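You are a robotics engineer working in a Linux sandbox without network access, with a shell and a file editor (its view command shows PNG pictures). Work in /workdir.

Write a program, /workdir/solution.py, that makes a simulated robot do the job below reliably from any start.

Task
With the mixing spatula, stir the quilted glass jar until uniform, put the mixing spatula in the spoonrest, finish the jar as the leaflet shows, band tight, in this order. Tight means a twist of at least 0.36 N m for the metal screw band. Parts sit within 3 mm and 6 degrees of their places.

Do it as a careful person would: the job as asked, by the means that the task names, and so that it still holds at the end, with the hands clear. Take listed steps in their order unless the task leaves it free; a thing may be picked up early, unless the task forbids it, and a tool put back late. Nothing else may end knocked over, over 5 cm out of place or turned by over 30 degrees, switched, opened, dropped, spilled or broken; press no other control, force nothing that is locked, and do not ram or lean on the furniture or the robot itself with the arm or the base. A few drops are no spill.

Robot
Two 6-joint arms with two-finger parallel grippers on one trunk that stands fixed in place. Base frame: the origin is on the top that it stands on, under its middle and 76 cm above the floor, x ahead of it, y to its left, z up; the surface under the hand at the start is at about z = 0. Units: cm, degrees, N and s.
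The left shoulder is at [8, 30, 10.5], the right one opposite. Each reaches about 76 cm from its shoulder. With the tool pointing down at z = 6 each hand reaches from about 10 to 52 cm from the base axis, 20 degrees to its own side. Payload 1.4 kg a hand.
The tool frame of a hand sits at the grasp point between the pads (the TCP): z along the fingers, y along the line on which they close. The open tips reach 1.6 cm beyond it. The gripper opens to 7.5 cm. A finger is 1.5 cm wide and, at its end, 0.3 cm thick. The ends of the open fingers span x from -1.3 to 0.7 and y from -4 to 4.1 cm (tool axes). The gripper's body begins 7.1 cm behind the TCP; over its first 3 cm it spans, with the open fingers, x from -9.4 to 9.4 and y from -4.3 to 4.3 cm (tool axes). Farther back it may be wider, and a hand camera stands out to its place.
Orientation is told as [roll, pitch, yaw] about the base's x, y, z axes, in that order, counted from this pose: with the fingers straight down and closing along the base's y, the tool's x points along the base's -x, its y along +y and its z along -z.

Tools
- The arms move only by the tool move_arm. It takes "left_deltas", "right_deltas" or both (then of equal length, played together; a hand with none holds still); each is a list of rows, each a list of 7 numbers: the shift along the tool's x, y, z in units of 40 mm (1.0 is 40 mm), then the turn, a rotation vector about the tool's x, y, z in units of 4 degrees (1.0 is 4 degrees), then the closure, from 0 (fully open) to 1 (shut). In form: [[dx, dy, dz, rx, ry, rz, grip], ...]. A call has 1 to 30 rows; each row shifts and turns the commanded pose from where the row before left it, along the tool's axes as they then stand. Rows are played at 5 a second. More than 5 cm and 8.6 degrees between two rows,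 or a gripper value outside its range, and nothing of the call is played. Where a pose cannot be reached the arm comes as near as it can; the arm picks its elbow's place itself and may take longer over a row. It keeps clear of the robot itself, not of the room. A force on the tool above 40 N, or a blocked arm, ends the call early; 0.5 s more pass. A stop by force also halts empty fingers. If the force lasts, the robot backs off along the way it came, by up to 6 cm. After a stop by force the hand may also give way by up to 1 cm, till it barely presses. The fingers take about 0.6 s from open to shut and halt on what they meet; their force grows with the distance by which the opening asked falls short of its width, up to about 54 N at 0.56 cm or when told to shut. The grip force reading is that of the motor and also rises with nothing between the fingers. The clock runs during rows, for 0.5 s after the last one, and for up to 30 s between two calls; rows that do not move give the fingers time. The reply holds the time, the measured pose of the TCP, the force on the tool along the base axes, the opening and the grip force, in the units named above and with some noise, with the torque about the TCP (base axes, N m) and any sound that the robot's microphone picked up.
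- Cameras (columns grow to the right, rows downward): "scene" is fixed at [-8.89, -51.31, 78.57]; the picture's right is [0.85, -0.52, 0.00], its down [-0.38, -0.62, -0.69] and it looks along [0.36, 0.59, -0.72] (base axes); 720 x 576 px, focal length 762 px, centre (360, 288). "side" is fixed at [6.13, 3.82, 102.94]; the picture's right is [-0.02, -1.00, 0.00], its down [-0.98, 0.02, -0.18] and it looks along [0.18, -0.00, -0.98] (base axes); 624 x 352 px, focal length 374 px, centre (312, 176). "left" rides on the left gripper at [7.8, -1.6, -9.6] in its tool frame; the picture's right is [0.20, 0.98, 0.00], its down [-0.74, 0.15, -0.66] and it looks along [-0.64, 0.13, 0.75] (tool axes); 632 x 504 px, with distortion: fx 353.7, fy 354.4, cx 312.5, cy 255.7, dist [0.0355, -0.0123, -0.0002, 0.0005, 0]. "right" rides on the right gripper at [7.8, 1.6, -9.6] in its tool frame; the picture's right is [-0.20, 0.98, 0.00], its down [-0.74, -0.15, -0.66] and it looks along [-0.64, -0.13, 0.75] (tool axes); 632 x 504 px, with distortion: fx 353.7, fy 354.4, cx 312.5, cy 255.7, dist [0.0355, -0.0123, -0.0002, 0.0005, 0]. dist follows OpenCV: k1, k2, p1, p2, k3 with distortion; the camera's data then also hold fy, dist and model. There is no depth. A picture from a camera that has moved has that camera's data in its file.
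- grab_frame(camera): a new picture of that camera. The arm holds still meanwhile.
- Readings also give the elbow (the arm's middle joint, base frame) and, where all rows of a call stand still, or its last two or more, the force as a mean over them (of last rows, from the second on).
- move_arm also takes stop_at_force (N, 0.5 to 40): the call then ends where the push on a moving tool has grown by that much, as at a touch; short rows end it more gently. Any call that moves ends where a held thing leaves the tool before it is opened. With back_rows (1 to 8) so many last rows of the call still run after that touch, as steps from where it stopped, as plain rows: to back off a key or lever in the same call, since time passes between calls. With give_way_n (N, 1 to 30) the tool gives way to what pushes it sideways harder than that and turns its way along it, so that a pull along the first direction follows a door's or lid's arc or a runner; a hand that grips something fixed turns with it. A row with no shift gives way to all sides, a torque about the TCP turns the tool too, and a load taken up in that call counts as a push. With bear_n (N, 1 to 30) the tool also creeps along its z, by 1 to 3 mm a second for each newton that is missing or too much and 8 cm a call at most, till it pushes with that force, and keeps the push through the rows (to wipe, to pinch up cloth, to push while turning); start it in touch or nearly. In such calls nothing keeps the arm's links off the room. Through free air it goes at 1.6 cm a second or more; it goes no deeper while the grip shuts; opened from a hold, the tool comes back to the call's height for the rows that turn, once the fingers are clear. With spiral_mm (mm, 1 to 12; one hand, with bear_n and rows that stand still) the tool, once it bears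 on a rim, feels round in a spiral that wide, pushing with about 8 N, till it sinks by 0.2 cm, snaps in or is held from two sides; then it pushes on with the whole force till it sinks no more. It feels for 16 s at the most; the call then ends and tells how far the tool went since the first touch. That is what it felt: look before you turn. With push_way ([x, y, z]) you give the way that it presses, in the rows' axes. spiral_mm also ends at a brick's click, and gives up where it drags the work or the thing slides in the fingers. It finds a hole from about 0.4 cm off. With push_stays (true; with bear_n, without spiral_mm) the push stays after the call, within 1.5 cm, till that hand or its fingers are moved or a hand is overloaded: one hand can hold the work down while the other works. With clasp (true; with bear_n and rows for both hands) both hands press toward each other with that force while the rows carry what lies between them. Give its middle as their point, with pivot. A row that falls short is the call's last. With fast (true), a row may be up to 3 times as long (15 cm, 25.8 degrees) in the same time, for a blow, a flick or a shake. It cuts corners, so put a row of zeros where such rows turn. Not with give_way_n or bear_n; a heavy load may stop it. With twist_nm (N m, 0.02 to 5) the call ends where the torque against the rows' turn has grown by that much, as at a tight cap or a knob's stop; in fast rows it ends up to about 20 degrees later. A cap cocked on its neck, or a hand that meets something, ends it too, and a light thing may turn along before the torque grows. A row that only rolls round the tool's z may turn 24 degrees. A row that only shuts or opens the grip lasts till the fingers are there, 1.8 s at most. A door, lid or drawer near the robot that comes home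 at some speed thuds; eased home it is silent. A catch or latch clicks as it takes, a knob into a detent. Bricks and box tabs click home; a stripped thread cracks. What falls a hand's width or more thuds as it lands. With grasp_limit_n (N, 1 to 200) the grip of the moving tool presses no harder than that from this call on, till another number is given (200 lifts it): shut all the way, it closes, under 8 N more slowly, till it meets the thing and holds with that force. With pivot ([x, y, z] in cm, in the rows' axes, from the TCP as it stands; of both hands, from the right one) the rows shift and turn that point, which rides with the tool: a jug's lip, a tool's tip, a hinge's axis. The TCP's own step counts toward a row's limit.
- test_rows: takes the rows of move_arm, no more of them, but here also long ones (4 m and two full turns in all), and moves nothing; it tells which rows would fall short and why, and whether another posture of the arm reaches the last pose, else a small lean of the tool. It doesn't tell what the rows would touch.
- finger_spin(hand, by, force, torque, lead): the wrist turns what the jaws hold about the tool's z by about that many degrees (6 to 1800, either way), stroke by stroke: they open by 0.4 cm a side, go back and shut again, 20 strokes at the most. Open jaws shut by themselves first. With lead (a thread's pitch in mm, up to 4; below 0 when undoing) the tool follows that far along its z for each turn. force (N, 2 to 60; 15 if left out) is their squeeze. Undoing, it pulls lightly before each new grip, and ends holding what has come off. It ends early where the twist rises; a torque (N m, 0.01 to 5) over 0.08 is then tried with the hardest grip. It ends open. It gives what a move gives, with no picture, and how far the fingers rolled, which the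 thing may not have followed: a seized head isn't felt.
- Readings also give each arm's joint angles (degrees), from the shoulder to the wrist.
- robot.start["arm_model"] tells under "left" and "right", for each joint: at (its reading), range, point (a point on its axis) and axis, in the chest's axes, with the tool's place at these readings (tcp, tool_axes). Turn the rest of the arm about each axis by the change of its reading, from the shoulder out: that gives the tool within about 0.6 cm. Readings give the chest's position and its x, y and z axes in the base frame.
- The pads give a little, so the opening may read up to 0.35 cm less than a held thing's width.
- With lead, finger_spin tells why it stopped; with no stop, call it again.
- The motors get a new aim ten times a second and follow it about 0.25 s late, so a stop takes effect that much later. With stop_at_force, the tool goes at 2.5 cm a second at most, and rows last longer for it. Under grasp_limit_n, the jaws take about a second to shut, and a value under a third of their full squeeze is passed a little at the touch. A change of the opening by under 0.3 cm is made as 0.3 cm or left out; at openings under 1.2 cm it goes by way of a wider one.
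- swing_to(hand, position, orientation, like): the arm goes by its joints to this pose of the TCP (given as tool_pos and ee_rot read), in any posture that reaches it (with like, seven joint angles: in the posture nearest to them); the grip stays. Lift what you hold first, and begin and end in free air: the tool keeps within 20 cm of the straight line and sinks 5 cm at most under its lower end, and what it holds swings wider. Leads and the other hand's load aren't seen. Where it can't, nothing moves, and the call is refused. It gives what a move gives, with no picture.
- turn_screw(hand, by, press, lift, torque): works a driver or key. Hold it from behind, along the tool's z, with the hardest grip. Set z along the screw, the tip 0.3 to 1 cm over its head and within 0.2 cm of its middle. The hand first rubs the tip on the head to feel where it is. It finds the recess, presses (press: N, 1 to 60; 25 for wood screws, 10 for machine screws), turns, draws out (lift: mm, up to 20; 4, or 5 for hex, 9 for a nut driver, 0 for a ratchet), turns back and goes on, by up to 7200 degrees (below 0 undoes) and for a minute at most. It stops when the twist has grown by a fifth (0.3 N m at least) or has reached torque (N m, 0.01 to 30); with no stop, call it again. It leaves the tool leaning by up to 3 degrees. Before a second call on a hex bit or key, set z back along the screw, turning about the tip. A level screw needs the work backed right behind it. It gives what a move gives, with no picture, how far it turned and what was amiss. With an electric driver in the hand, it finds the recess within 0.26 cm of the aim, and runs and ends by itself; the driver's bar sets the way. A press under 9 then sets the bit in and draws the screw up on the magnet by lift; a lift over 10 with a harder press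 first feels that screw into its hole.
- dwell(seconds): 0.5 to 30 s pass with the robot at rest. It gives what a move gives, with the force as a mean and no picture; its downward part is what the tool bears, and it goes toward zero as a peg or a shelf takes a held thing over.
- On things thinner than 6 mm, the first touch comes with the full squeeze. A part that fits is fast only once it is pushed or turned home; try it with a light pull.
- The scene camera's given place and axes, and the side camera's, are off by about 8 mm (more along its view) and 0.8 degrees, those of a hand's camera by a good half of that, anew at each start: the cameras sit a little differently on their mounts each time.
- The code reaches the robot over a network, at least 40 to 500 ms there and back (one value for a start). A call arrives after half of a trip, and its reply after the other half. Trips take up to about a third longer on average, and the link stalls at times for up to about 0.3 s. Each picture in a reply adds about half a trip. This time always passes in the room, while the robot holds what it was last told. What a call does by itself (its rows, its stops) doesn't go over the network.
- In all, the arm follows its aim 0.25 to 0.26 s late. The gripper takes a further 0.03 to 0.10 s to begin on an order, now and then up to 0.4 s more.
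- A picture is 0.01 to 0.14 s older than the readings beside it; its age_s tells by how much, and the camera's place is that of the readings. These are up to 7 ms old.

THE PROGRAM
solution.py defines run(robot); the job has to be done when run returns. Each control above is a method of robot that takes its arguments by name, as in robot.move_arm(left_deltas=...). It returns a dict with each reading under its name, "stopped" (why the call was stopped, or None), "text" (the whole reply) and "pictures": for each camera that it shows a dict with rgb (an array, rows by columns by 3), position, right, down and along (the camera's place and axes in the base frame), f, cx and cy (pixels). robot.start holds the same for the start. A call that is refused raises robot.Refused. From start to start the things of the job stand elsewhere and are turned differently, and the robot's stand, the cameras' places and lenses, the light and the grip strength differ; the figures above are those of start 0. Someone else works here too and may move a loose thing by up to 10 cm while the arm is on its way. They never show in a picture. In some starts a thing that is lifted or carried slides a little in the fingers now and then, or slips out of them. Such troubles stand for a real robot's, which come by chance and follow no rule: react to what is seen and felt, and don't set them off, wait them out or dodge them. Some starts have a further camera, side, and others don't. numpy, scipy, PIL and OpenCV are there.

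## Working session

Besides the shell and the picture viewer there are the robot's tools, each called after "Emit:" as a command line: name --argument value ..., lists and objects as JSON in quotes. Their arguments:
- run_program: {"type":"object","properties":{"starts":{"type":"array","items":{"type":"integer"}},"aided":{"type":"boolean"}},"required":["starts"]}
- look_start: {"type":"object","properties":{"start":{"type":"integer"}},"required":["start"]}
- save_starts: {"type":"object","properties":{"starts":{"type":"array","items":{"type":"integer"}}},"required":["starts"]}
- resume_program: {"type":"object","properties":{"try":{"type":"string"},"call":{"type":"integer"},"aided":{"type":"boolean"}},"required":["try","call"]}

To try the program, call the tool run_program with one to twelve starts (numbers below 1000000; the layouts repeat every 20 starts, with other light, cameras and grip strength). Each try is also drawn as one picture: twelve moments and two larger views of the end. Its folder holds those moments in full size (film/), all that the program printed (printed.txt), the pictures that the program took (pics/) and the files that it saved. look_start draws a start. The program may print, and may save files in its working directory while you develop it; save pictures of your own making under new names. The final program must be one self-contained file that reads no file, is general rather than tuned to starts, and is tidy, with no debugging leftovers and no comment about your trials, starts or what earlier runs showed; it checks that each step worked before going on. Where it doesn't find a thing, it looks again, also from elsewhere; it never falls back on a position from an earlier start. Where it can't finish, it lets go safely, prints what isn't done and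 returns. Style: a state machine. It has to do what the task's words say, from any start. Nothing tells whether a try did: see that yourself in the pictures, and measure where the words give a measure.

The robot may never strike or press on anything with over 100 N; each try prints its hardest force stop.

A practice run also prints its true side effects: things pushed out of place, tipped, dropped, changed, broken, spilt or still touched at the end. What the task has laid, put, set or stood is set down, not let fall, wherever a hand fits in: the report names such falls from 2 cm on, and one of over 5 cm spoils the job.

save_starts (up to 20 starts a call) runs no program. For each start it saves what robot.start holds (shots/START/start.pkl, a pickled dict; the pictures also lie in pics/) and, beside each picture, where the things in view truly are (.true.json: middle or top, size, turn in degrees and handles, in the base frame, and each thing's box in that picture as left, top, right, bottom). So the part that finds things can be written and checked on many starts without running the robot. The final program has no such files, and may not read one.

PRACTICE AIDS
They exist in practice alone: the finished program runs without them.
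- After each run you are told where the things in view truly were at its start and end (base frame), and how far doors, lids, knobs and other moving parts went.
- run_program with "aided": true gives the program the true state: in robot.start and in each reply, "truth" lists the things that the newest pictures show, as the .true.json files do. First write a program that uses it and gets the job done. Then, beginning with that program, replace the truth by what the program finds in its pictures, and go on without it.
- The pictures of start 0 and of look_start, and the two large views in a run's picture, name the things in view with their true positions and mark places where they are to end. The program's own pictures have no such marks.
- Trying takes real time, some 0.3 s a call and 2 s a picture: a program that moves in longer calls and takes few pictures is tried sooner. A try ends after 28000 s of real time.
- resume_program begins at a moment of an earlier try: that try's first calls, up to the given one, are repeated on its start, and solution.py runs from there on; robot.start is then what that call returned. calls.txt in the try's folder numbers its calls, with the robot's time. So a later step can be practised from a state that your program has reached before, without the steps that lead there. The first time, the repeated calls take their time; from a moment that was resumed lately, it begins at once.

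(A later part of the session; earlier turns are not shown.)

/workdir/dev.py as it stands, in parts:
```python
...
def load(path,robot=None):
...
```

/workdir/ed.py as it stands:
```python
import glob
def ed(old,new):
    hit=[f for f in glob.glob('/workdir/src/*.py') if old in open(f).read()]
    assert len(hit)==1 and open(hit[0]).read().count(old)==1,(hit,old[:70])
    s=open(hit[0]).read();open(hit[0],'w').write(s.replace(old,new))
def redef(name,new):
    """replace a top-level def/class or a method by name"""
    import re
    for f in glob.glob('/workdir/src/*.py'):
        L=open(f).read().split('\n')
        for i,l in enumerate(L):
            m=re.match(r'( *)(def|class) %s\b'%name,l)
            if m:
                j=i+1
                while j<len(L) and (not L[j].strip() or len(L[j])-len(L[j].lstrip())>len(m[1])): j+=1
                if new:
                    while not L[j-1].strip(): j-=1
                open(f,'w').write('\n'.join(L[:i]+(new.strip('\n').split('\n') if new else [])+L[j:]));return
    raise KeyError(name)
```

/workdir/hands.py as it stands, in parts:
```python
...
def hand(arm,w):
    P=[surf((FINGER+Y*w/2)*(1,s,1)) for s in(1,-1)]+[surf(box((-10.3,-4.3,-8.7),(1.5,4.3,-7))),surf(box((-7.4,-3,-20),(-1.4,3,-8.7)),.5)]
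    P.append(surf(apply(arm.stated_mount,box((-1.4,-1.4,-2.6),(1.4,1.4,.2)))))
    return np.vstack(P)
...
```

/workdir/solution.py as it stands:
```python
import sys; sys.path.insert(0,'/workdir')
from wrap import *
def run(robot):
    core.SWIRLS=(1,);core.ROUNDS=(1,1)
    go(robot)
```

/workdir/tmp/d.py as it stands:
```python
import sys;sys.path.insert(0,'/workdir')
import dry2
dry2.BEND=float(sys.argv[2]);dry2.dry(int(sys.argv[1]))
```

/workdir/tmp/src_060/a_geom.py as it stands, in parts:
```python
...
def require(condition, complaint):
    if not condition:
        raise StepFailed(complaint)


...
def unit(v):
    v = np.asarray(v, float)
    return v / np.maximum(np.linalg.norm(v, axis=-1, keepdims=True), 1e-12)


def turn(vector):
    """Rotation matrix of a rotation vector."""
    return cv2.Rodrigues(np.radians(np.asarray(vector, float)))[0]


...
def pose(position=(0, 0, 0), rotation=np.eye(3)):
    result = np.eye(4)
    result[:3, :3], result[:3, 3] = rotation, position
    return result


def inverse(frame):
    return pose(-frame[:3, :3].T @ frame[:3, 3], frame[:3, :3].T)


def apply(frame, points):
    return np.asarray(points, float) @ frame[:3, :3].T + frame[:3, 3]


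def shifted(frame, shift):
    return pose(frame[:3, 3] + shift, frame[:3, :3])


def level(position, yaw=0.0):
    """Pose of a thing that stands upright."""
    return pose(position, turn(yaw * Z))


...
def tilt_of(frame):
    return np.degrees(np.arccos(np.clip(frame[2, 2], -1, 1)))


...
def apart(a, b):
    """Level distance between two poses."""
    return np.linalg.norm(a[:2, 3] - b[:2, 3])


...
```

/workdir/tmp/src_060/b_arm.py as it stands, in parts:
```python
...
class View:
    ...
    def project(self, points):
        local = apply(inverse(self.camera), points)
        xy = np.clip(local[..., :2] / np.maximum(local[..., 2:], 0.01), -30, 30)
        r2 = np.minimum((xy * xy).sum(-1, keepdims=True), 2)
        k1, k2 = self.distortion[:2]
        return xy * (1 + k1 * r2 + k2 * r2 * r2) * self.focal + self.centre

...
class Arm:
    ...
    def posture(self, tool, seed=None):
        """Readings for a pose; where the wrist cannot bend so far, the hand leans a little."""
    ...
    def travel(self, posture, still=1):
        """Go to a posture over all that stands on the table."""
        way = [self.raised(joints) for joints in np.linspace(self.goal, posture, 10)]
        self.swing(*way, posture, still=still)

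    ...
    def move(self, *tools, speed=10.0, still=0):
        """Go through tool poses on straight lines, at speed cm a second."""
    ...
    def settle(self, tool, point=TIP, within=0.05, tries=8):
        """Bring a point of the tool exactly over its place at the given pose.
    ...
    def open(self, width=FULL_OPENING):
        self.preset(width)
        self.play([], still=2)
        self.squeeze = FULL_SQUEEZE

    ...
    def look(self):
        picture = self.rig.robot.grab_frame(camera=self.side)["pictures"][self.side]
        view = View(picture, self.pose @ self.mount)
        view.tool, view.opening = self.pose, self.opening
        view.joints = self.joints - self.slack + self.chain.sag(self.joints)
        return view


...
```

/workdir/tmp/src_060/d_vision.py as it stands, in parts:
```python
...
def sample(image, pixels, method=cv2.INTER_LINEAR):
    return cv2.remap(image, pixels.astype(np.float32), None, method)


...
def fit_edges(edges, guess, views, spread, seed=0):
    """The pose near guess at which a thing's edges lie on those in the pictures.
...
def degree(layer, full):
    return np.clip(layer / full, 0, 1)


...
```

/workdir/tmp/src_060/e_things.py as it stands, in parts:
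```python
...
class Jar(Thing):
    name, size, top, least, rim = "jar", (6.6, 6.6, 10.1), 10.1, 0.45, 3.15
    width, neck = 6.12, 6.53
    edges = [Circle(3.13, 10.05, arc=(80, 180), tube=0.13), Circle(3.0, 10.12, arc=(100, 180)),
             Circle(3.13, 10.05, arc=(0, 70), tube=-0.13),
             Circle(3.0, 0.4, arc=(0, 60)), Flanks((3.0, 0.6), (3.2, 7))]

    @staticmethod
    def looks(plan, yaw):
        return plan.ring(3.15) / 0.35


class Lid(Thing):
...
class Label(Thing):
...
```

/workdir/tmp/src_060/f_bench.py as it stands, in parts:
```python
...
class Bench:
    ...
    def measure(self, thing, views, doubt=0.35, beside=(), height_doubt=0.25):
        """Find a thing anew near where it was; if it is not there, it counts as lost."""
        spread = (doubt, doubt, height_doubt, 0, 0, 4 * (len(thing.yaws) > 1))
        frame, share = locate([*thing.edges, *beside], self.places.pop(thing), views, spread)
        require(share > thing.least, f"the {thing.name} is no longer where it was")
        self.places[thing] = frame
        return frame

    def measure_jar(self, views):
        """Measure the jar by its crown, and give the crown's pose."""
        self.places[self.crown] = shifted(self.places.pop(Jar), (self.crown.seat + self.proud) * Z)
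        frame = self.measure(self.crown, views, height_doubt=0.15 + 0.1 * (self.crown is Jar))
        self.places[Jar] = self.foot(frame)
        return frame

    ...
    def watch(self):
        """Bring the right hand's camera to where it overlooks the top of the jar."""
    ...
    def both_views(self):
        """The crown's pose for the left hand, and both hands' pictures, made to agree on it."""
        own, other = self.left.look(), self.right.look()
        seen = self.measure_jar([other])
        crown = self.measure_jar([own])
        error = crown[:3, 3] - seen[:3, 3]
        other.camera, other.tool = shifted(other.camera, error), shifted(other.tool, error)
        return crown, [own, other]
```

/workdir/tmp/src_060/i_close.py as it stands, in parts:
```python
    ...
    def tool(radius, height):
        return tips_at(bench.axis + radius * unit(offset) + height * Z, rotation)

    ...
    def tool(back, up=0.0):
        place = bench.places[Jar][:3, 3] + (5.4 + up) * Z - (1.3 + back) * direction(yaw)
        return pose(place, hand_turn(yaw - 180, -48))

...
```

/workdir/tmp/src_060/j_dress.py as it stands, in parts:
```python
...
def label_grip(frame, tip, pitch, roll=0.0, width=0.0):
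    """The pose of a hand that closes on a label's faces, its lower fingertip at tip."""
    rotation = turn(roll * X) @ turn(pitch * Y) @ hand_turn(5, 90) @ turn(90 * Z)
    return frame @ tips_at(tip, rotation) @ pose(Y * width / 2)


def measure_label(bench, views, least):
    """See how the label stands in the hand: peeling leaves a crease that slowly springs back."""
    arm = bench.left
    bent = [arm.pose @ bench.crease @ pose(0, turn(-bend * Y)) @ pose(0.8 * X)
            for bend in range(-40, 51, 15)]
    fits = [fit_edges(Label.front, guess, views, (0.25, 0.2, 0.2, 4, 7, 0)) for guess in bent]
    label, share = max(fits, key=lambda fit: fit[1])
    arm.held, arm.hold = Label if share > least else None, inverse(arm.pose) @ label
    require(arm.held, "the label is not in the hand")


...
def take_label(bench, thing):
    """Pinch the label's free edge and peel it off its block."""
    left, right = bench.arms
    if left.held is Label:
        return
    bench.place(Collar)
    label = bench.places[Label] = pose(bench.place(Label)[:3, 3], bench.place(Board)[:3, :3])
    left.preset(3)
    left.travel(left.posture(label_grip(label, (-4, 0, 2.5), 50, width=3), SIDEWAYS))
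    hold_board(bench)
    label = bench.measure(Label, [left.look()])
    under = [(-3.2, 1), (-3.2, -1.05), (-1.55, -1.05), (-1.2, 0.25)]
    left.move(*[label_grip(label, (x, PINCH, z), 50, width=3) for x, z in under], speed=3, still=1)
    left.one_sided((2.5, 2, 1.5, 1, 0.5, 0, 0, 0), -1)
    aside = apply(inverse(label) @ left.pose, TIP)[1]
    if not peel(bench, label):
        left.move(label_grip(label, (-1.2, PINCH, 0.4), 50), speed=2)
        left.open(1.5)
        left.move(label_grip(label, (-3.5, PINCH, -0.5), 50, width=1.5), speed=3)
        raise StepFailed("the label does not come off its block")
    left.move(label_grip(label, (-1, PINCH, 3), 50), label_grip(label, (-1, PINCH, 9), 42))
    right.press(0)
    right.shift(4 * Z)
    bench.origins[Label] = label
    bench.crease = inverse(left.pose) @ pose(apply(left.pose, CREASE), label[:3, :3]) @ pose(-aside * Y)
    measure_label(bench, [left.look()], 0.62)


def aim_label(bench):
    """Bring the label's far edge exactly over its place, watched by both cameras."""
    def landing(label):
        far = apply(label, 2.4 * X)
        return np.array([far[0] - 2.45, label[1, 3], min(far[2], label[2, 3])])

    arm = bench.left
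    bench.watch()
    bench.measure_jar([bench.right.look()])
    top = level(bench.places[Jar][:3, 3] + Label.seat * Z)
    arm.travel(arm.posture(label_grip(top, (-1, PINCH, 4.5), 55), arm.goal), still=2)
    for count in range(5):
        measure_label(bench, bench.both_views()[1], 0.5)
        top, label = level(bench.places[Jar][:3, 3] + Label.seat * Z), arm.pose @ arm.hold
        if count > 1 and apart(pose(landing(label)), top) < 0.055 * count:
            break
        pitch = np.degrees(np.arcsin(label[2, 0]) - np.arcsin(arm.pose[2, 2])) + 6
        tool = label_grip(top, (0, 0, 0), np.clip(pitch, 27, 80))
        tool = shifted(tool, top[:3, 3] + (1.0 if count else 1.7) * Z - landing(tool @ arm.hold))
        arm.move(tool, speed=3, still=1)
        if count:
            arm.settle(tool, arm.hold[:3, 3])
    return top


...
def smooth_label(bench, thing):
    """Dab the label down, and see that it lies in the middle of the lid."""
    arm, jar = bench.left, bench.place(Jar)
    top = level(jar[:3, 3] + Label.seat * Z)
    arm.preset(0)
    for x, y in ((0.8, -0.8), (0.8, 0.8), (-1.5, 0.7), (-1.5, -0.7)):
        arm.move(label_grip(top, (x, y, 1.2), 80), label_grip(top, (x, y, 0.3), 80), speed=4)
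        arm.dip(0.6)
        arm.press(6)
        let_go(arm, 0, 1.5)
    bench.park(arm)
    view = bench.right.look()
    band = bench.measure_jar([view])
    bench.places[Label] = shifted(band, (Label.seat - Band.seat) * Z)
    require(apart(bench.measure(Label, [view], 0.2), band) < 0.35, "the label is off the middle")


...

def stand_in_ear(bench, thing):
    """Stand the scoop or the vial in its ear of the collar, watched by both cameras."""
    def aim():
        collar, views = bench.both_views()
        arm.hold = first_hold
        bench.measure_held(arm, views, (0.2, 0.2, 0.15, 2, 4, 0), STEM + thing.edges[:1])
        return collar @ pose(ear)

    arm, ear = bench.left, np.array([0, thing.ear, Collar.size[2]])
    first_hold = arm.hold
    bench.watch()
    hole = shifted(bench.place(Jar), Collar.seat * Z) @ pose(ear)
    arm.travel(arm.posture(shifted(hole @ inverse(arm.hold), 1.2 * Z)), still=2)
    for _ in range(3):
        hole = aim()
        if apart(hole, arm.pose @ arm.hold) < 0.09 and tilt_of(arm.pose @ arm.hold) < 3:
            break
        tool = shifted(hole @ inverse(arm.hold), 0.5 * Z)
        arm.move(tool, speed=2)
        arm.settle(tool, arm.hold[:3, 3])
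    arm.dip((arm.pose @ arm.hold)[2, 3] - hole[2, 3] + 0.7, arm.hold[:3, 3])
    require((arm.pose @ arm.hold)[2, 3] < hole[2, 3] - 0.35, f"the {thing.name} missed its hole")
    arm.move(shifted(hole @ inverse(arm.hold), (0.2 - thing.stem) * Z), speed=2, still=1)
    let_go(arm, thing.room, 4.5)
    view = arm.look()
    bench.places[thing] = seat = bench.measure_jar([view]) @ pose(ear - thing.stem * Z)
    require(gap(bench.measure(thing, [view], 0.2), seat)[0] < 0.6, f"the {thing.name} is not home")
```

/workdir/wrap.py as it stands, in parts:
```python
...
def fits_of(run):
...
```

View /workdir/tmp/a.png

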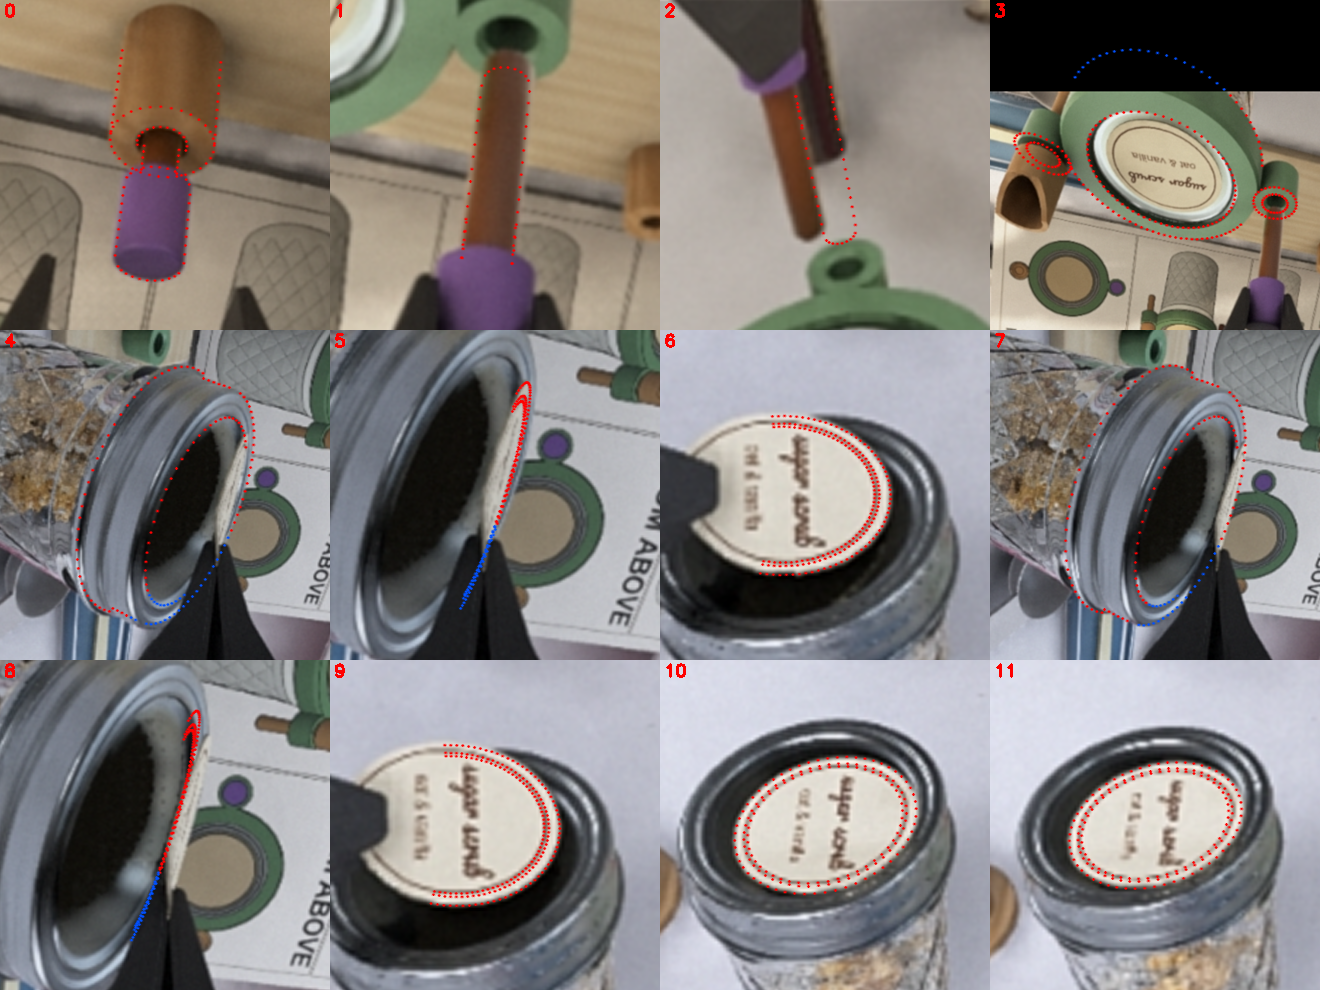

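```bash
cd /workdir
cat > tmp/lab_eval.py <<'E'
import sys;sys.path.insert(0,'/workdir')
from wrap import *
from multiprocessing import Pool
runs=sorted(os.path.basename(p) for p in glob.glob('/workdir/runs/060_start*'))
t=lambda f:np.array(f['truth'].get('centre',f['truth'].get('top')))
def one(r):
    fits,V=fits_of(r)
    for f in sorted(glob.glob(f'/workdir/runs/{r}/c*.pkl')):
        d=pickle.load(open(f,'rb'))
        if d['state']=='stick the label on': break
    cr=d['bench'].crease;h0=d['bench'].left.hold;out=[]
    ks=[k for k,f in enumerate(fits) if f['name']=='band' and k+1<len(fits) and len(fits[k+1]['views'])==2 and fits[k+1]['name']=='label']
    for k in ks:
        g=max(fits[k+1:k+8],key=lambda f:f['q']);own,other=[V[n] for n in g['views']]
        bent=[own.tool@cr@pose(0,turn(-b*Y))@pose(.8*X) for b in range(-40,51,15)]
        Fo,q=max([fit_edges(Label.front,x,[other],(.25,.2,.2,4,7,0)) for x in bent],key=lambda f:f[1])
        out.append(dict(tool=own.tool,c1=own.camera[:3,3],c2=other.camera[:3,3],band=fits[k]['F'][:3,3],joint=g['F'],Fo=Fo,q=q,T=t(g)-t(fits[k])+.8*Z,tilt=g['truth'].get('tilt',0),h0=h0,cr=cr,n=own.n))
    k=[k for k,f in enumerate(fits) if f['name']=='label' and f['by']=='measure' and V.get(f['views'][0]).side=='right'][0]
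    return r,out,t(fits[k])-t(fits[k-1]),fits[k]['F'][:3,3]-fits[k-1]['F'][:3,3]
with Pool(4) as p: D=p.map(one,runs)
pickle.dump(D,open('/workdir/tmp/lab.pkl','wb'))
E
python tmp/lab_eval.py; cat > tmp/v.py <<'E'
import sys;sys.path.insert(0,'/workdir')
from wrap import *
D=pickle.load(open('/workdir/tmp/lab.pkl','rb'));E={}
for r,out,fin,seen in D:
    s=''
    for i,o in enumerate(out):
        def inter(ph):
            po=apply(o['Fo'],-.8*X);r1=unit(ph-o['c1']);r2=unit(po-o['c2'])
            (a,b),*_=np.linalg.lstsq(np.c_[r1,-r2],po-ph,rcond=None);return o['Fo'][:3,3]+b*r2
        est=dict(joint=o['joint'][:3,3],obs=o['Fo'][:3,3],first=inter(apply(o['tool']@o['h0'],-.8*X)),nom=inter(apply(o['tool']@o['cr'],0*X)))
        for k,v in est.items(): E.setdefault((k,min(i,2)),[]).append(v-o['band']-o['T'])
        s+=' |p%.0f t%.0f/%d y%.1f'%(-np.degrees(np.arcsin(o['tool'][2,2])),-np.degrees(np.arcsin(o['Fo'][2,0])),o['tilt'],o['T'][1])
    print(r[9:],s,'last',o['T'][:2].round(1),'fin',fin[:2].round(1),seen.round(2))
for k,v in sorted(E.items()): print(k,len(v),np.mean(v,0).round(2),np.std(v,0).round(2),np.abs(np.array(v)-np.mean(v,0)).max(0).round(2))
E
python tmp/v.py | sed -E 's/ +/ /g'
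```

```text
15 |p55 t-30/29 y0.0 |p79 t19/30 y0.1 |p67 t22/30 y0.0 |p53 t26/31 y0.1 |p32 t21/23 y0.1 last [-0.1 0.1] fin [ 0.1 -0.1] [ 0.12 -0.02 1.44]
27 |p55 t-26/27 y-0.5 |p79 t25/32 y-0.1 |p64 t21/28 y0.0 |p49 t21/26 y0.1 |p34 t25/26 y0.0 last [-0.1 0. ] fin [0.2 0. ] [ 0.15 -0.07 1.57]
33 |p55 t31/30 y0.0 |p30 t6/7 y0.2 |p30 t6/7 y0.2 |p27 t3/5 y-0.2 |p30 t8/8 y0.1 last [0. 0.1] fin [-0.1 0. ] [-0.08 -0.08 1.56]
34 |p55 t-30/31 y-0.3 |p79 t20/31 y0.1 |p66 t20/28 y0.0 last [0.2 0. ] fin [0.1 0. ] [0.12 0.06 1.51]
40 |p55 t-11/11 y-0.4 |p71 t32/38 y0.0 |p45 t21/25 y0.0 |p27 t14/14 y0.2 |p27 t14/15 y0.0 last [0. 0.] fin [ 0.4 -0.5] [ 0.38 -0.15 1.32]
41 |p55 t0/3 y-0.1 |p63 t22/24 y0.0 |p45 t5/7 y0.0 last [0.1 0. ] fin [0.2 0. ] [0.15 0.03 1.48]
42 |p55 t-36/33 y-0.1 |p79 t21/29 y0.0 |p68 t13/27 y0.0 |p58 t25/28 y0.0 |p41 t19/24 y0.0 last [0.1 0. ] fin [-0.1 0.2] [-0.07 0.03 1.61]
43 |p55 t-23/27 y-0.5 |p79 t27/33 y0.0 |p63 t20/28 y0.0 |p49 t20/25 y0.0 |p34 t22/23 y0.1 last [-0.1 0.1] fin [0.1 0.1] [0.15 0.02 1.52]
45 |p55 t-22/28 y0.1 |p79 t5/4 y0.2 |p79 t16/24 y0.0 last [0.1 0. ] fin [0. 0.] [0.03 0.02 1.51]
50 |p55 t-23/26 y0.0 |p79 t29/34 y0.1 |p61 t23/27 y0.1 |p45 t21/20 y0.0 last [0. 0.] fin [ 0.1 -0.1] [ 0.08 -0.04 1.47]
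52 |p55 t-26/30 y-0.1 |p79 t21/31 y0.0 |p65 t22/28 y0.0 |p50 t19/21 y0.0 last [0.1 0. ] fin [0.1 0.1] [0.06 0.07 1.5 ]
57 |p55 t-14/15 y-0.2 |p74 t35/38 y-0.1 |p49 t21/26 y0.0 |p40 t25/24 y-0.1 |p27 t18/18 y0.1 last [-0.1 0.1] fin [ 0.1 -0.1] [ 0.05 -0.13 1.49]
('first', 0) 12 [ 0.09 -0.05 -0.06] [0.08 0.06 0.13] [0.14 0.1 0.27]
('first', 1) 12 [-0.04 -0.11 -0.35] [0.06 0.04 0.16] [0.11 0.09 0.45]
('first', 2) 28 [ 0.05 -0.16 -0.24] [0.11 0.07 0.15] [0.3 0.16 0.35]
('joint', 0) 12 [ 0.09 -0.03 -0.04] [0.1 0.09 0.15] [0.16 0.26 0.39]
('joint', 1) 12 [-0.07 -0.02 -0.48] [0.07 0.03 0.22] [0.12 0.07 0.56]
('joint', 2) 28 [ 0.03 -0.03 -0.31] [0.15 0.12 0.19] [0.59 0.42 0.4 ]
('nom', 0) 12 [ 0.08 -0. -0.1 ] [0.09 0.06 0.12] [0.14 0.1 0.27]
('nom', 1) 12 [-0.05 -0.06 -0.39] [0.06 0.05 0.16] [0.11 0.1 0.44]
('nom', 2) 28 [ 0.04 -0.12 -0.28] [0.11 0.07 0.16] [0.3 0.15 0.36]
('obs', 0) 12 [ 0.09 -0.04 -0.07] [0.09 0.11 0.09] [0.16 0.25 0.16]
('obs', 1) 12 [-0.04 -0.09 -0.36] [0.07 0.1 0.15] [0.1 0.18 0.35]
('obs', 2) 28 [ 0.05 -0.14 -0.26] [0.11 0.15 0.15] [0.27 0.36 0.31]
```

```bash
cd /workdir
cat > tmp/v.py <<'E'
import sys;sys.path.insert(0,'/workdir')
from wrap import *
D=pickle.load(open('/workdir/tmp/lab.pkl','rb'));E={}
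t=lambda f:np.array(f['truth'].get('centre',f['truth'].get('top')))
for r,out,fin,seen in D:
    fits,V=fits_of(r)
    for i,o in enumerate(out):
        if not i: continue
        ph=apply(o['tool']@o['cr'],0*X);po=apply(o['Fo'],-.8*X);r2=unit(po-o['c2'])
        F=shifted(o['Fo'],r2*(r2@(ph-po)))
        est=dict(proj=F,ref=fit_edges(Label.front,F,[V[o['n']],V[o['n']+1]],(.06,.06,.06,2,3,0))[0],ref3=fit_edges(Label.front,F,[V[o['n']],V[o['n']+1]],(.03,.03,.03,1,2,0))[0])
        for k,v in est.items(): E.setdefault((k,-o['tool'][2,2]>.68),[]).append(v[:3,3]-o['band']-o['T'])
for k,v in sorted(E.items()): print(k,len(v),np.mean(v,0).round(2),np.std(v,0).round(2),np.abs(np.array(v)-np.mean(v,0)).max(0).round(2))
print('pins: pickup fit - truth relative to collar pickup offset | first in-hand guess - truth, fit - truth')
E={}
for p in sorted(glob.glob('/workdir/runs/0[56][09]_start*')):
    r=os.path.basename(p)
    try: fits,V=fits_of(r)
    except Exception: continue
    cs=[f for f in fits if f['name']=='collar' and f['by']=='measure' and f['F'][2,3]<3]
    if not cs: continue
    off=cs[-1]['F'][:3,3]-(t(cs[-1])-.8*Z)
    for n,h in(('scoop',3.6),('vial',2.7)):
        ps=[f for f in fits if f['name']==n and f['by']=='measure' and f['F'][2,3]<3 and f['q']>.5]
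        ks=[k for k,f in enumerate(fits) if f['name']==n and f['by']=='measure_held']
        if not ks: continue
        E.setdefault((n,'far'),[]).append(ps[-2]['F'][:3,3]-(t(ps[-2])-h*Z)-off)
        E.setdefault((n,'near'),[]).append(ps[-1]['F'][:3,3]-(t(ps[-1])-h*Z)-off)
        for j,k in enumerate(ks):
            o2=fits[k-1]['F'][:3,3]-(t(fits[k-1])-.75*Z)
            if j==0: E.setdefault((n,'guess'),[]).append(apply(fits[k]['guess'],h*Z)-t(fits[k])-o2)
            E.setdefault((n,'fit'),[]).append(apply(fits[k]['F'],h*Z)-t(fits[k])-o2)
for k,v in sorted(E.items()): print(k,len(v),np.mean(v,0).round(2),np.std(v,0).round(2),np.abs(np.array(v)-np.mean(v,0)).max(0).round(2))
E
python tmp/v.py | sed -E 's/ +/ /g'
```

```text
('proj', np.False_) 12 [ 0.03 -0.02 -0.25] [0.08 0.1 0.12] [0.19 0.21 0.22]
('proj', np.True_) 28 [-0. -0.09 -0.37] [0.11 0.07 0.14] [0.34 0.19 0.42]
('ref', np.False_) 12 [ 0.05 -0.07 -0.22] [0.08 0.11 0.1 ] [0.21 0.26 0.17]
('ref', np.True_) 28 [-0. -0.04 -0.44] [0.12 0.07 0.16] [0.36 0.18 0.52]
('ref3', np.False_) 12 [ 0.04 -0.04 -0.24] [0.08 0.11 0.11] [0.2 0.24 0.2 ]
('ref3', np.True_) 28 [ 0. -0.05 -0.4 ] [0.11 0.06 0.15] [0.32 0.18 0.47]
pins: pickup fit - truth relative to collar pickup offset | first in-hand guess - truth, fit - truth
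('scoop', 'far') 22 [-0.07 -0. -0.13] [0.28 0.17 0.06] [0.58 0.35 0.16]
('scoop', 'fit') 51 [0.12 0.03 0.05] [0.12 0.05 0.04] [0.35 0.12 0.09]
('scoop', 'guess') 22 [ 0.3 0.05 -0.12] [0.14 0.05 0.06] [0.36 0.11 0.14]
('scoop', 'near') 22 [-0. -0. -0.24] [0.3 0.17 0.05] [0.67 0.33 0.1 ]
('vial', 'far') 22 [ 0.06 -0. -0.27] [0.15 0.19 0.03] [0.36 0.34 0.09]
('vial', 'fit') 54 [ 0.06 -0.01 -0.08] [0.23 0.05 0.22] [0.89 0.13 0.54]
('vial', 'guess') 22 [ 0.34 -0. -0.21] [0.14 0.05 0.06] [0.32 0.13 0.16]
('vial', 'near') 22 [ 0.15 0.04 -0.32] [0.16 0.18 0.04] [0.32 0.35 0.08]
```

```bash
cd /workdir && cat > tmp/e.py <<'E'
import sys;sys.path.insert(0,'/workdir')
from ed import *
redef('measure_label','''
def measure_label(bench, view, least):
    """See how the label stands in the hand: peeling leaves a crease that slowly springs back."""
    arm = bench.left
    crease = arm.pose @ bench.crease
    bent = [crease @ pose(0, turn(-bend * Y)) @ pose(0.8 * X) for bend in range(-40, 51, 15)]
    fits = [fit_edges(Label.front, guess, [view], (0.25, 0.2, 0.2, 4, 7, 0)) for guess in bent]
    label, share = max(fits, key=lambda fit: fit[1])
    sight = unit(crease[:3, 3] - view.camera[:3, 3])
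    label = shifted(label, sight * (sight @ (crease[:3, 3] - apply(label, -0.8 * X))))
    arm.held, arm.hold = Label if share > least else None, inverse(arm.pose) @ label
    require(arm.held, "the label is not in the hand")
''')
ed("measure_label(bench, [left.look()], 0.62)","measure_label(bench, left.look(), 0.62)")
redef('aim_label','''
def landing(label, droop=0.0):
    """Where a hanging label's middle comes to lie, at the height of its lowest point."""
    far = apply(label @ pose(-0.8 * X, turn(droop * Y)), 3.2 * X)
    return np.array([far[0] - 2.4, label[1, 3], min(far[2], label[2, 3])])


def aim_label(bench):
    """Bring the label's far edge exactly over its place, watched by the right hand's camera."""
    arm = bench.left
    bench.watch()
    bench.measure_jar([bench.right.look()])
    top = level(bench.places[Jar][:3, 3] + Label.seat * Z)
    arm.travel(arm.posture(label_grip(top, (-1, PINCH, 4.5), 55), arm.goal), still=2)
    for count in range(5):
        measure_label(bench, bench.both_views()[1][1], 0.5)
        top, label = level(bench.places[Jar][:3, 3] + Label.seat * Z), arm.pose @ arm.hold
        if count == 4 or (count > 1 and apart(pose(landing(label, 2)), top) < 0.07 * count):
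            return top
        bend = np.degrees(np.arcsin(label[2, 0]) - np.arcsin(arm.pose[2, 2]))
        tool = label_grip(top, (0, 0, 0), np.clip(bend + 10, 36, 72))
        height = 0.8 if count else 1.5
        tool = shifted(tool, top[:3, 3] + height * Z - landing(tool @ arm.hold, 7))
        arm.move(tool, speed=3, still=1)
        if count:
            arm.settle(tool, arm.hold[:3, 3])
''')
ed("""require(apart(bench.measure(Label, [view], 0.2), band) < 0.35, "the label is off the middle")""",
"""label = bench.measure(Label, [view], 0.3, height_doubt=0.05)
    require(apart(label, band) < 0.35, "the label is off the middle")""")
E
python tmp/e.py
cat > tmp/v.py <<'E'
import sys;sys.path.insert(0,'/workdir')
from wrap import *
from multiprocessing import Pool
t=lambda f:np.array(f['truth'].get('centre',f['truth'].get('top')))
def warmth(F,vs):
    o=[]
    for v in vs:
        red,_,blue=np.log(sample(v.rgb,v.project(apply(F,np.linspace(.4*Z,3*Z,12))[None]))[0].T+25.)
        o.append(degree(red-blue,.4).mean())
    return min(o)
def one(p):
    r=os.path.basename(p);out=[]
    try: fits,V=fits_of(r)
    except Exception: return []
    for th,h in((Scoop,3.6),(Vial,2.7)):
        for k in [k for k,f in enumerate(fits) if f['name']==th.name and f['by']=='measure_held']:
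            f=fits[k];vs=[V[n] for n in f['views']];o2=fits[k-1]['F'][:3,3]-(t(fits[k-1])-.75*Z)
            ray=unit(f['guess'][:3,3]-vs[0].camera[:3,3]);c={}
            for name,ed_,sp in (('old',f['edges'],f['spread']),('all',STEM+th.edges[:3],(.15,.15,.15,1.5,2.5,0))):
                c[name]=[]
                for a in (-.9,-.45,0,.45):
                    F,q=fit_edges(ed_,shifted(f['guess'],a*ray),vs,sp)
                    c[name].append((apply(F,h*Z)-t(f)-o2,q,warmth(F,vs),tilt_of(F),F[:3,3]-t(f)-o2+h*Z))
            out.append((r,th.name,k,f['truth'].get('tilt',0),c))
    return out
with Pool(4) as p: D=sum(p.map(one,sorted(glob.glob('/workdir/runs/0[56][09]_start*'))),[])
pickle.dump(D,open('/workdir/tmp/pin.pkl','wb'))
for n in('scoop','vial'):
  for name in('old','all'):
    for w in(0,.3):
        B=[max(d[4][name],key=lambda c:c[1]+w*c[2]) for d in D if d[1]==n];v=np.array([b[0] for b in B]);u=np.array([b[4] for b in B])
        print(n,name,w,v.mean(0).round(2),v.std(0).round(2),np.abs(v-v.mean(0)).max(0).round(2),'tip',u.std(0).round(2),'q',np.percentile([b[1] for b in B],[0,50]).round(2),'warm',np.percentile([b[2] for b in B],[0,50]).round(2))
print([[(c[0][0].round(1),round(c[1],2),round(c[2],2)) for c in d[4]['all']] for d in D if d[0]=='060_start33' and d[1]=='vial'])
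E
time python tmp/v.py | sed -E 's/ +/ /g; s/np.float(64|32)//g'
```

```text
scoop old 0 [0.12 0.03 0.07] [0.12 0.05 0.03] [0.35 0.12 0.09] tip [0.12 0.06 0.03] q [0.81 0.88] warm [0.96 1. ]
scoop old 0.3 [0.12 0.03 0.07] [0.12 0.05 0.03] [0.35 0.12 0.09] tip [0.12 0.06 0.03] q [0.81 0.88] warm [0.96 1. ]
scoop all 0 [0.13 0.03 0.05] [0.13 0.05 0.04] [0.37 0.13 0.08] tip [0.12 0.06 0.04] q [0.65 0.73] warm [0.96 1. ]
scoop all 0.3 [0.13 0.03 0.05] [0.13 0.05 0.04] [0.37 0.13 0.08] tip [0.12 0.06 0.04] q [0.65 0.73] warm [0.96 1. ]
vial old 0 [ 0.21 0.01 -0.09] [0.37 0.07 0.28] [0.74 0.15 0.55] tip [0.34 0.07 0.28] q [0.63 0.71] warm [0. 1.]
vial old 0.3 [ 0.03 -0.02 0.06] [0.13 0.04 0.11] [0.31 0.13 0.5 ] tip [0.15 0.05 0.11] q [0.6 0.71] warm [0.89 1. ]
vial all 0 [ 0.05 -0.01 -0.03] [0.16 0.05 0.09] [0.7 0.14 0.56] tip [0.16 0.06 0.09] q [0.54 0.63] warm [0.15 1. ]
vial all 0.3 [ 0.04 -0.02 -0.02] [0.13 0.05 0.05] [0.31 0.13 0.11] tip [0.15 0.06 0.05] q [0.53 0.63] warm [0.83 1. ]
[[((0.3), (0.65), (1.0)), ((0.3), (0.65), (1.0)), ((0.3), (0.65), (1.0)), ((0.9), (0.55), (0.58))], [((0.3), (0.62), (1.0)), ((0.3), (0.63), (1.0)), ((0.3), (0.64), (1.0)), ((1.0), (0.56), (0.43))]]
real	1m22.368s
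user	2m23.636s
sys	0m3.791s
```

```bash
cd /workdir && cat > tmp/e.py <<'E'
import sys;sys.path.insert(0,'/workdir')
from ed import *
ed('''    @staticmethod
    def measure_held(arm, views, spread, edges=None):
        """See how a thing lies in the hand."""
        frame, share = fit_edges(edges or arm.held.edges, arm.pose @ arm.hold, views, spread)
        if share''','''    def measure_held(self, arm, views, spread):
        """See how a thing lies in the hand."""
        self.note_hold(arm, *fit_edges(arm.held.edges, arm.pose @ arm.hold, views, spread))

    @staticmethod
    def note_hold(arm, frame, share):
        if share''')
ed("        return crown, [own, other]","        return shifted(seen, error), [own, other]")
ed('''def stand_in_ear(bench, thing):''','''def find_stem(thing, guess, views):
    """Fit the held scoop or vial; its warm colour tells its stem from like edges behind it."""
    def fit(depth):
        frame, share = fit_edges(STEM + thing.edges[:3], shifted(guess, depth * sight), views,
                                 (0.15, 0.15, 0.15, 1.5, 3, 0))
        stem = apply(frame, [np.linspace(0.4 * Z, 3 * Z, 12)])
        red, _, blue = np.log([sample(view.rgb, view.project(stem))[0] + 25.0 for view in views]).T
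        return frame, share + 0.3 * (degree(red - blue, 0.4).mean(0).min() - 0.8)

    sight = unit(guess[:3, 3] - views[0].camera[:3, 3])
    return max(map(fit, (-0.9, -0.45, 0, 0.45)), key=lambda found: found[1])


def stand_in_ear(bench, thing):''')
ed('''        arm.hold = first_hold
        bench.measure_held(arm, views, (0.2, 0.2, 0.15, 2, 4, 0), STEM + thing.edges[:1])
''','''        bench.note_hold(arm, *find_stem(thing, arm.pose @ first_hold, views))
''')
E
python tmp/e.py; cat > build.sh <<'E'
#!/bin/bash
cat /workdir/src/*.py > /workdir/solution.py; python -m py_compile /workdir/solution.py; wc -l /workdir/solution.py
E
chmod +x build.sh
(timeout 560 python tmp/d.py 8 85 2>&1 | tail -4 | cut -c1-700) & (timeout 560 python tmp/d.py 14 40 2>&1 | tail -4 | cut -c1-700); wait; ./build.sh; python -m pyflakes solution.py 2>&1 | head; grep -n "^# ------" -B3 solution.py | grep -v '^--' | head -60
```

```text
14 {} t 570 calls 236 stir/hands -0.0@swirl:98; tighten band/joint 0.8@tighten_band:136; tighten band/spatula 0.6@hold_jar:98; tighten band/hands -0.0@twist_band:112; take label/collar 0.0@hold_board:33; stick label on/joint 0.5@stick_label:109; take collar/vial 0.6@pick_up:22
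8 {} t 565 calls 235 stir/hands -0.1@swirl:98; tighten band/joint 0.8@tighten_band:136; tighten band/spatula 0.6@tighten_band:146; tighten band/hands -0.0@twist_band:112; take label/collar 0.0@hold_board:33; stick label on/joint 0.5@stick_label:109; take collar/vial 0.6@pick_up:22
1914 /workdir/solution.py
python3.13: No module named pyflakes
23-        raise StepFailed(complaint)
24-
25-
26:# ---------------------------------------------------------------- geometry
103-    return pose(a[:3, 3] + share * (b[:3, 3] - a[:3, 3]), a[:3, :3] @ turn(share * twist))
104-
105-
106:# ---------------------------------------------------------------- the robot
520-
521-
522-
523:# ---------------------------------------------------------------- calibration
627-        view.camera, view.tool = camera, camera @ inverse(mounts[k])
628-
629-
630:# ---------------------------------------------------------------- measuring by edges
777-    return best[0]
778-
779-
780:# ---------------------------------------------------------------- finding things
902-        return PLAN[::PLAN_SCALE, ::PLAN_SCALE][cover[::PLAN_SCALE, ::PLAN_SCALE]]
903-
904-
905:# ---------------------------------------------------------------- the things
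1077-STEM = [Flanks((0.38, 0.15), (0.38, 3.2)), Circle(0.36, 0.03, arc=(0, 80))]
1078-
1079-
1080:# ---------------------------------------------------------------- the bench
1241-        return shifted(seen, error), [own, other]
1242-
1243-
1244:# ---------------------------------------------------------------- taking and letting go
1343-    return top[2, 3] - (arm.pose @ arm.hold)[2, 3]
1344-
1345-
1346:# ---------------------------------------------------------------- stirring
1489-    require((np.abs(ends[:, :2]) < (10.2, 2.6)).all(), "the spatula is not inside the spoonrest")
1490-
1491-
1492:# ---------------------------------------------------------------- lid and band
1638-    require(bench.twist >= TIGHT, "the band does not get tight")
1639-    require(bench.proud < 0.25, "the band binds before it is down")
1640-
1641:# ---------------------------------------------------------------- the label
1771-    require(apart(label, band) < 0.35, "the label is off the middle")
1772-
1773-
1774:# ---------------------------------------------------------------- collar, scoop and vial
1840-    require(gap(bench.measure(thing, [view], 0.2), seat)[0] < 0.6, f"the {thing.name} is not home")
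1841-
1842-
1843:# ---------------------------------------------------------------- the state machine
```

```bash
cd /workdir && cat > build.sh <<'E'
#!/bin/bash
python - <<'P'
import glob
s='\n\n\n'.join(open(f).read().strip('\n') for f in sorted(glob.glob('/workdir/src/*.py')))+'\n'
compile(s,'s','exec');open('/workdir/solution.py','w').write(s);print(s.count('\n'),'lines')
P
E
./build.sh; cp solution.py tmp/sol_061.py
```

```text
1914 lines
```

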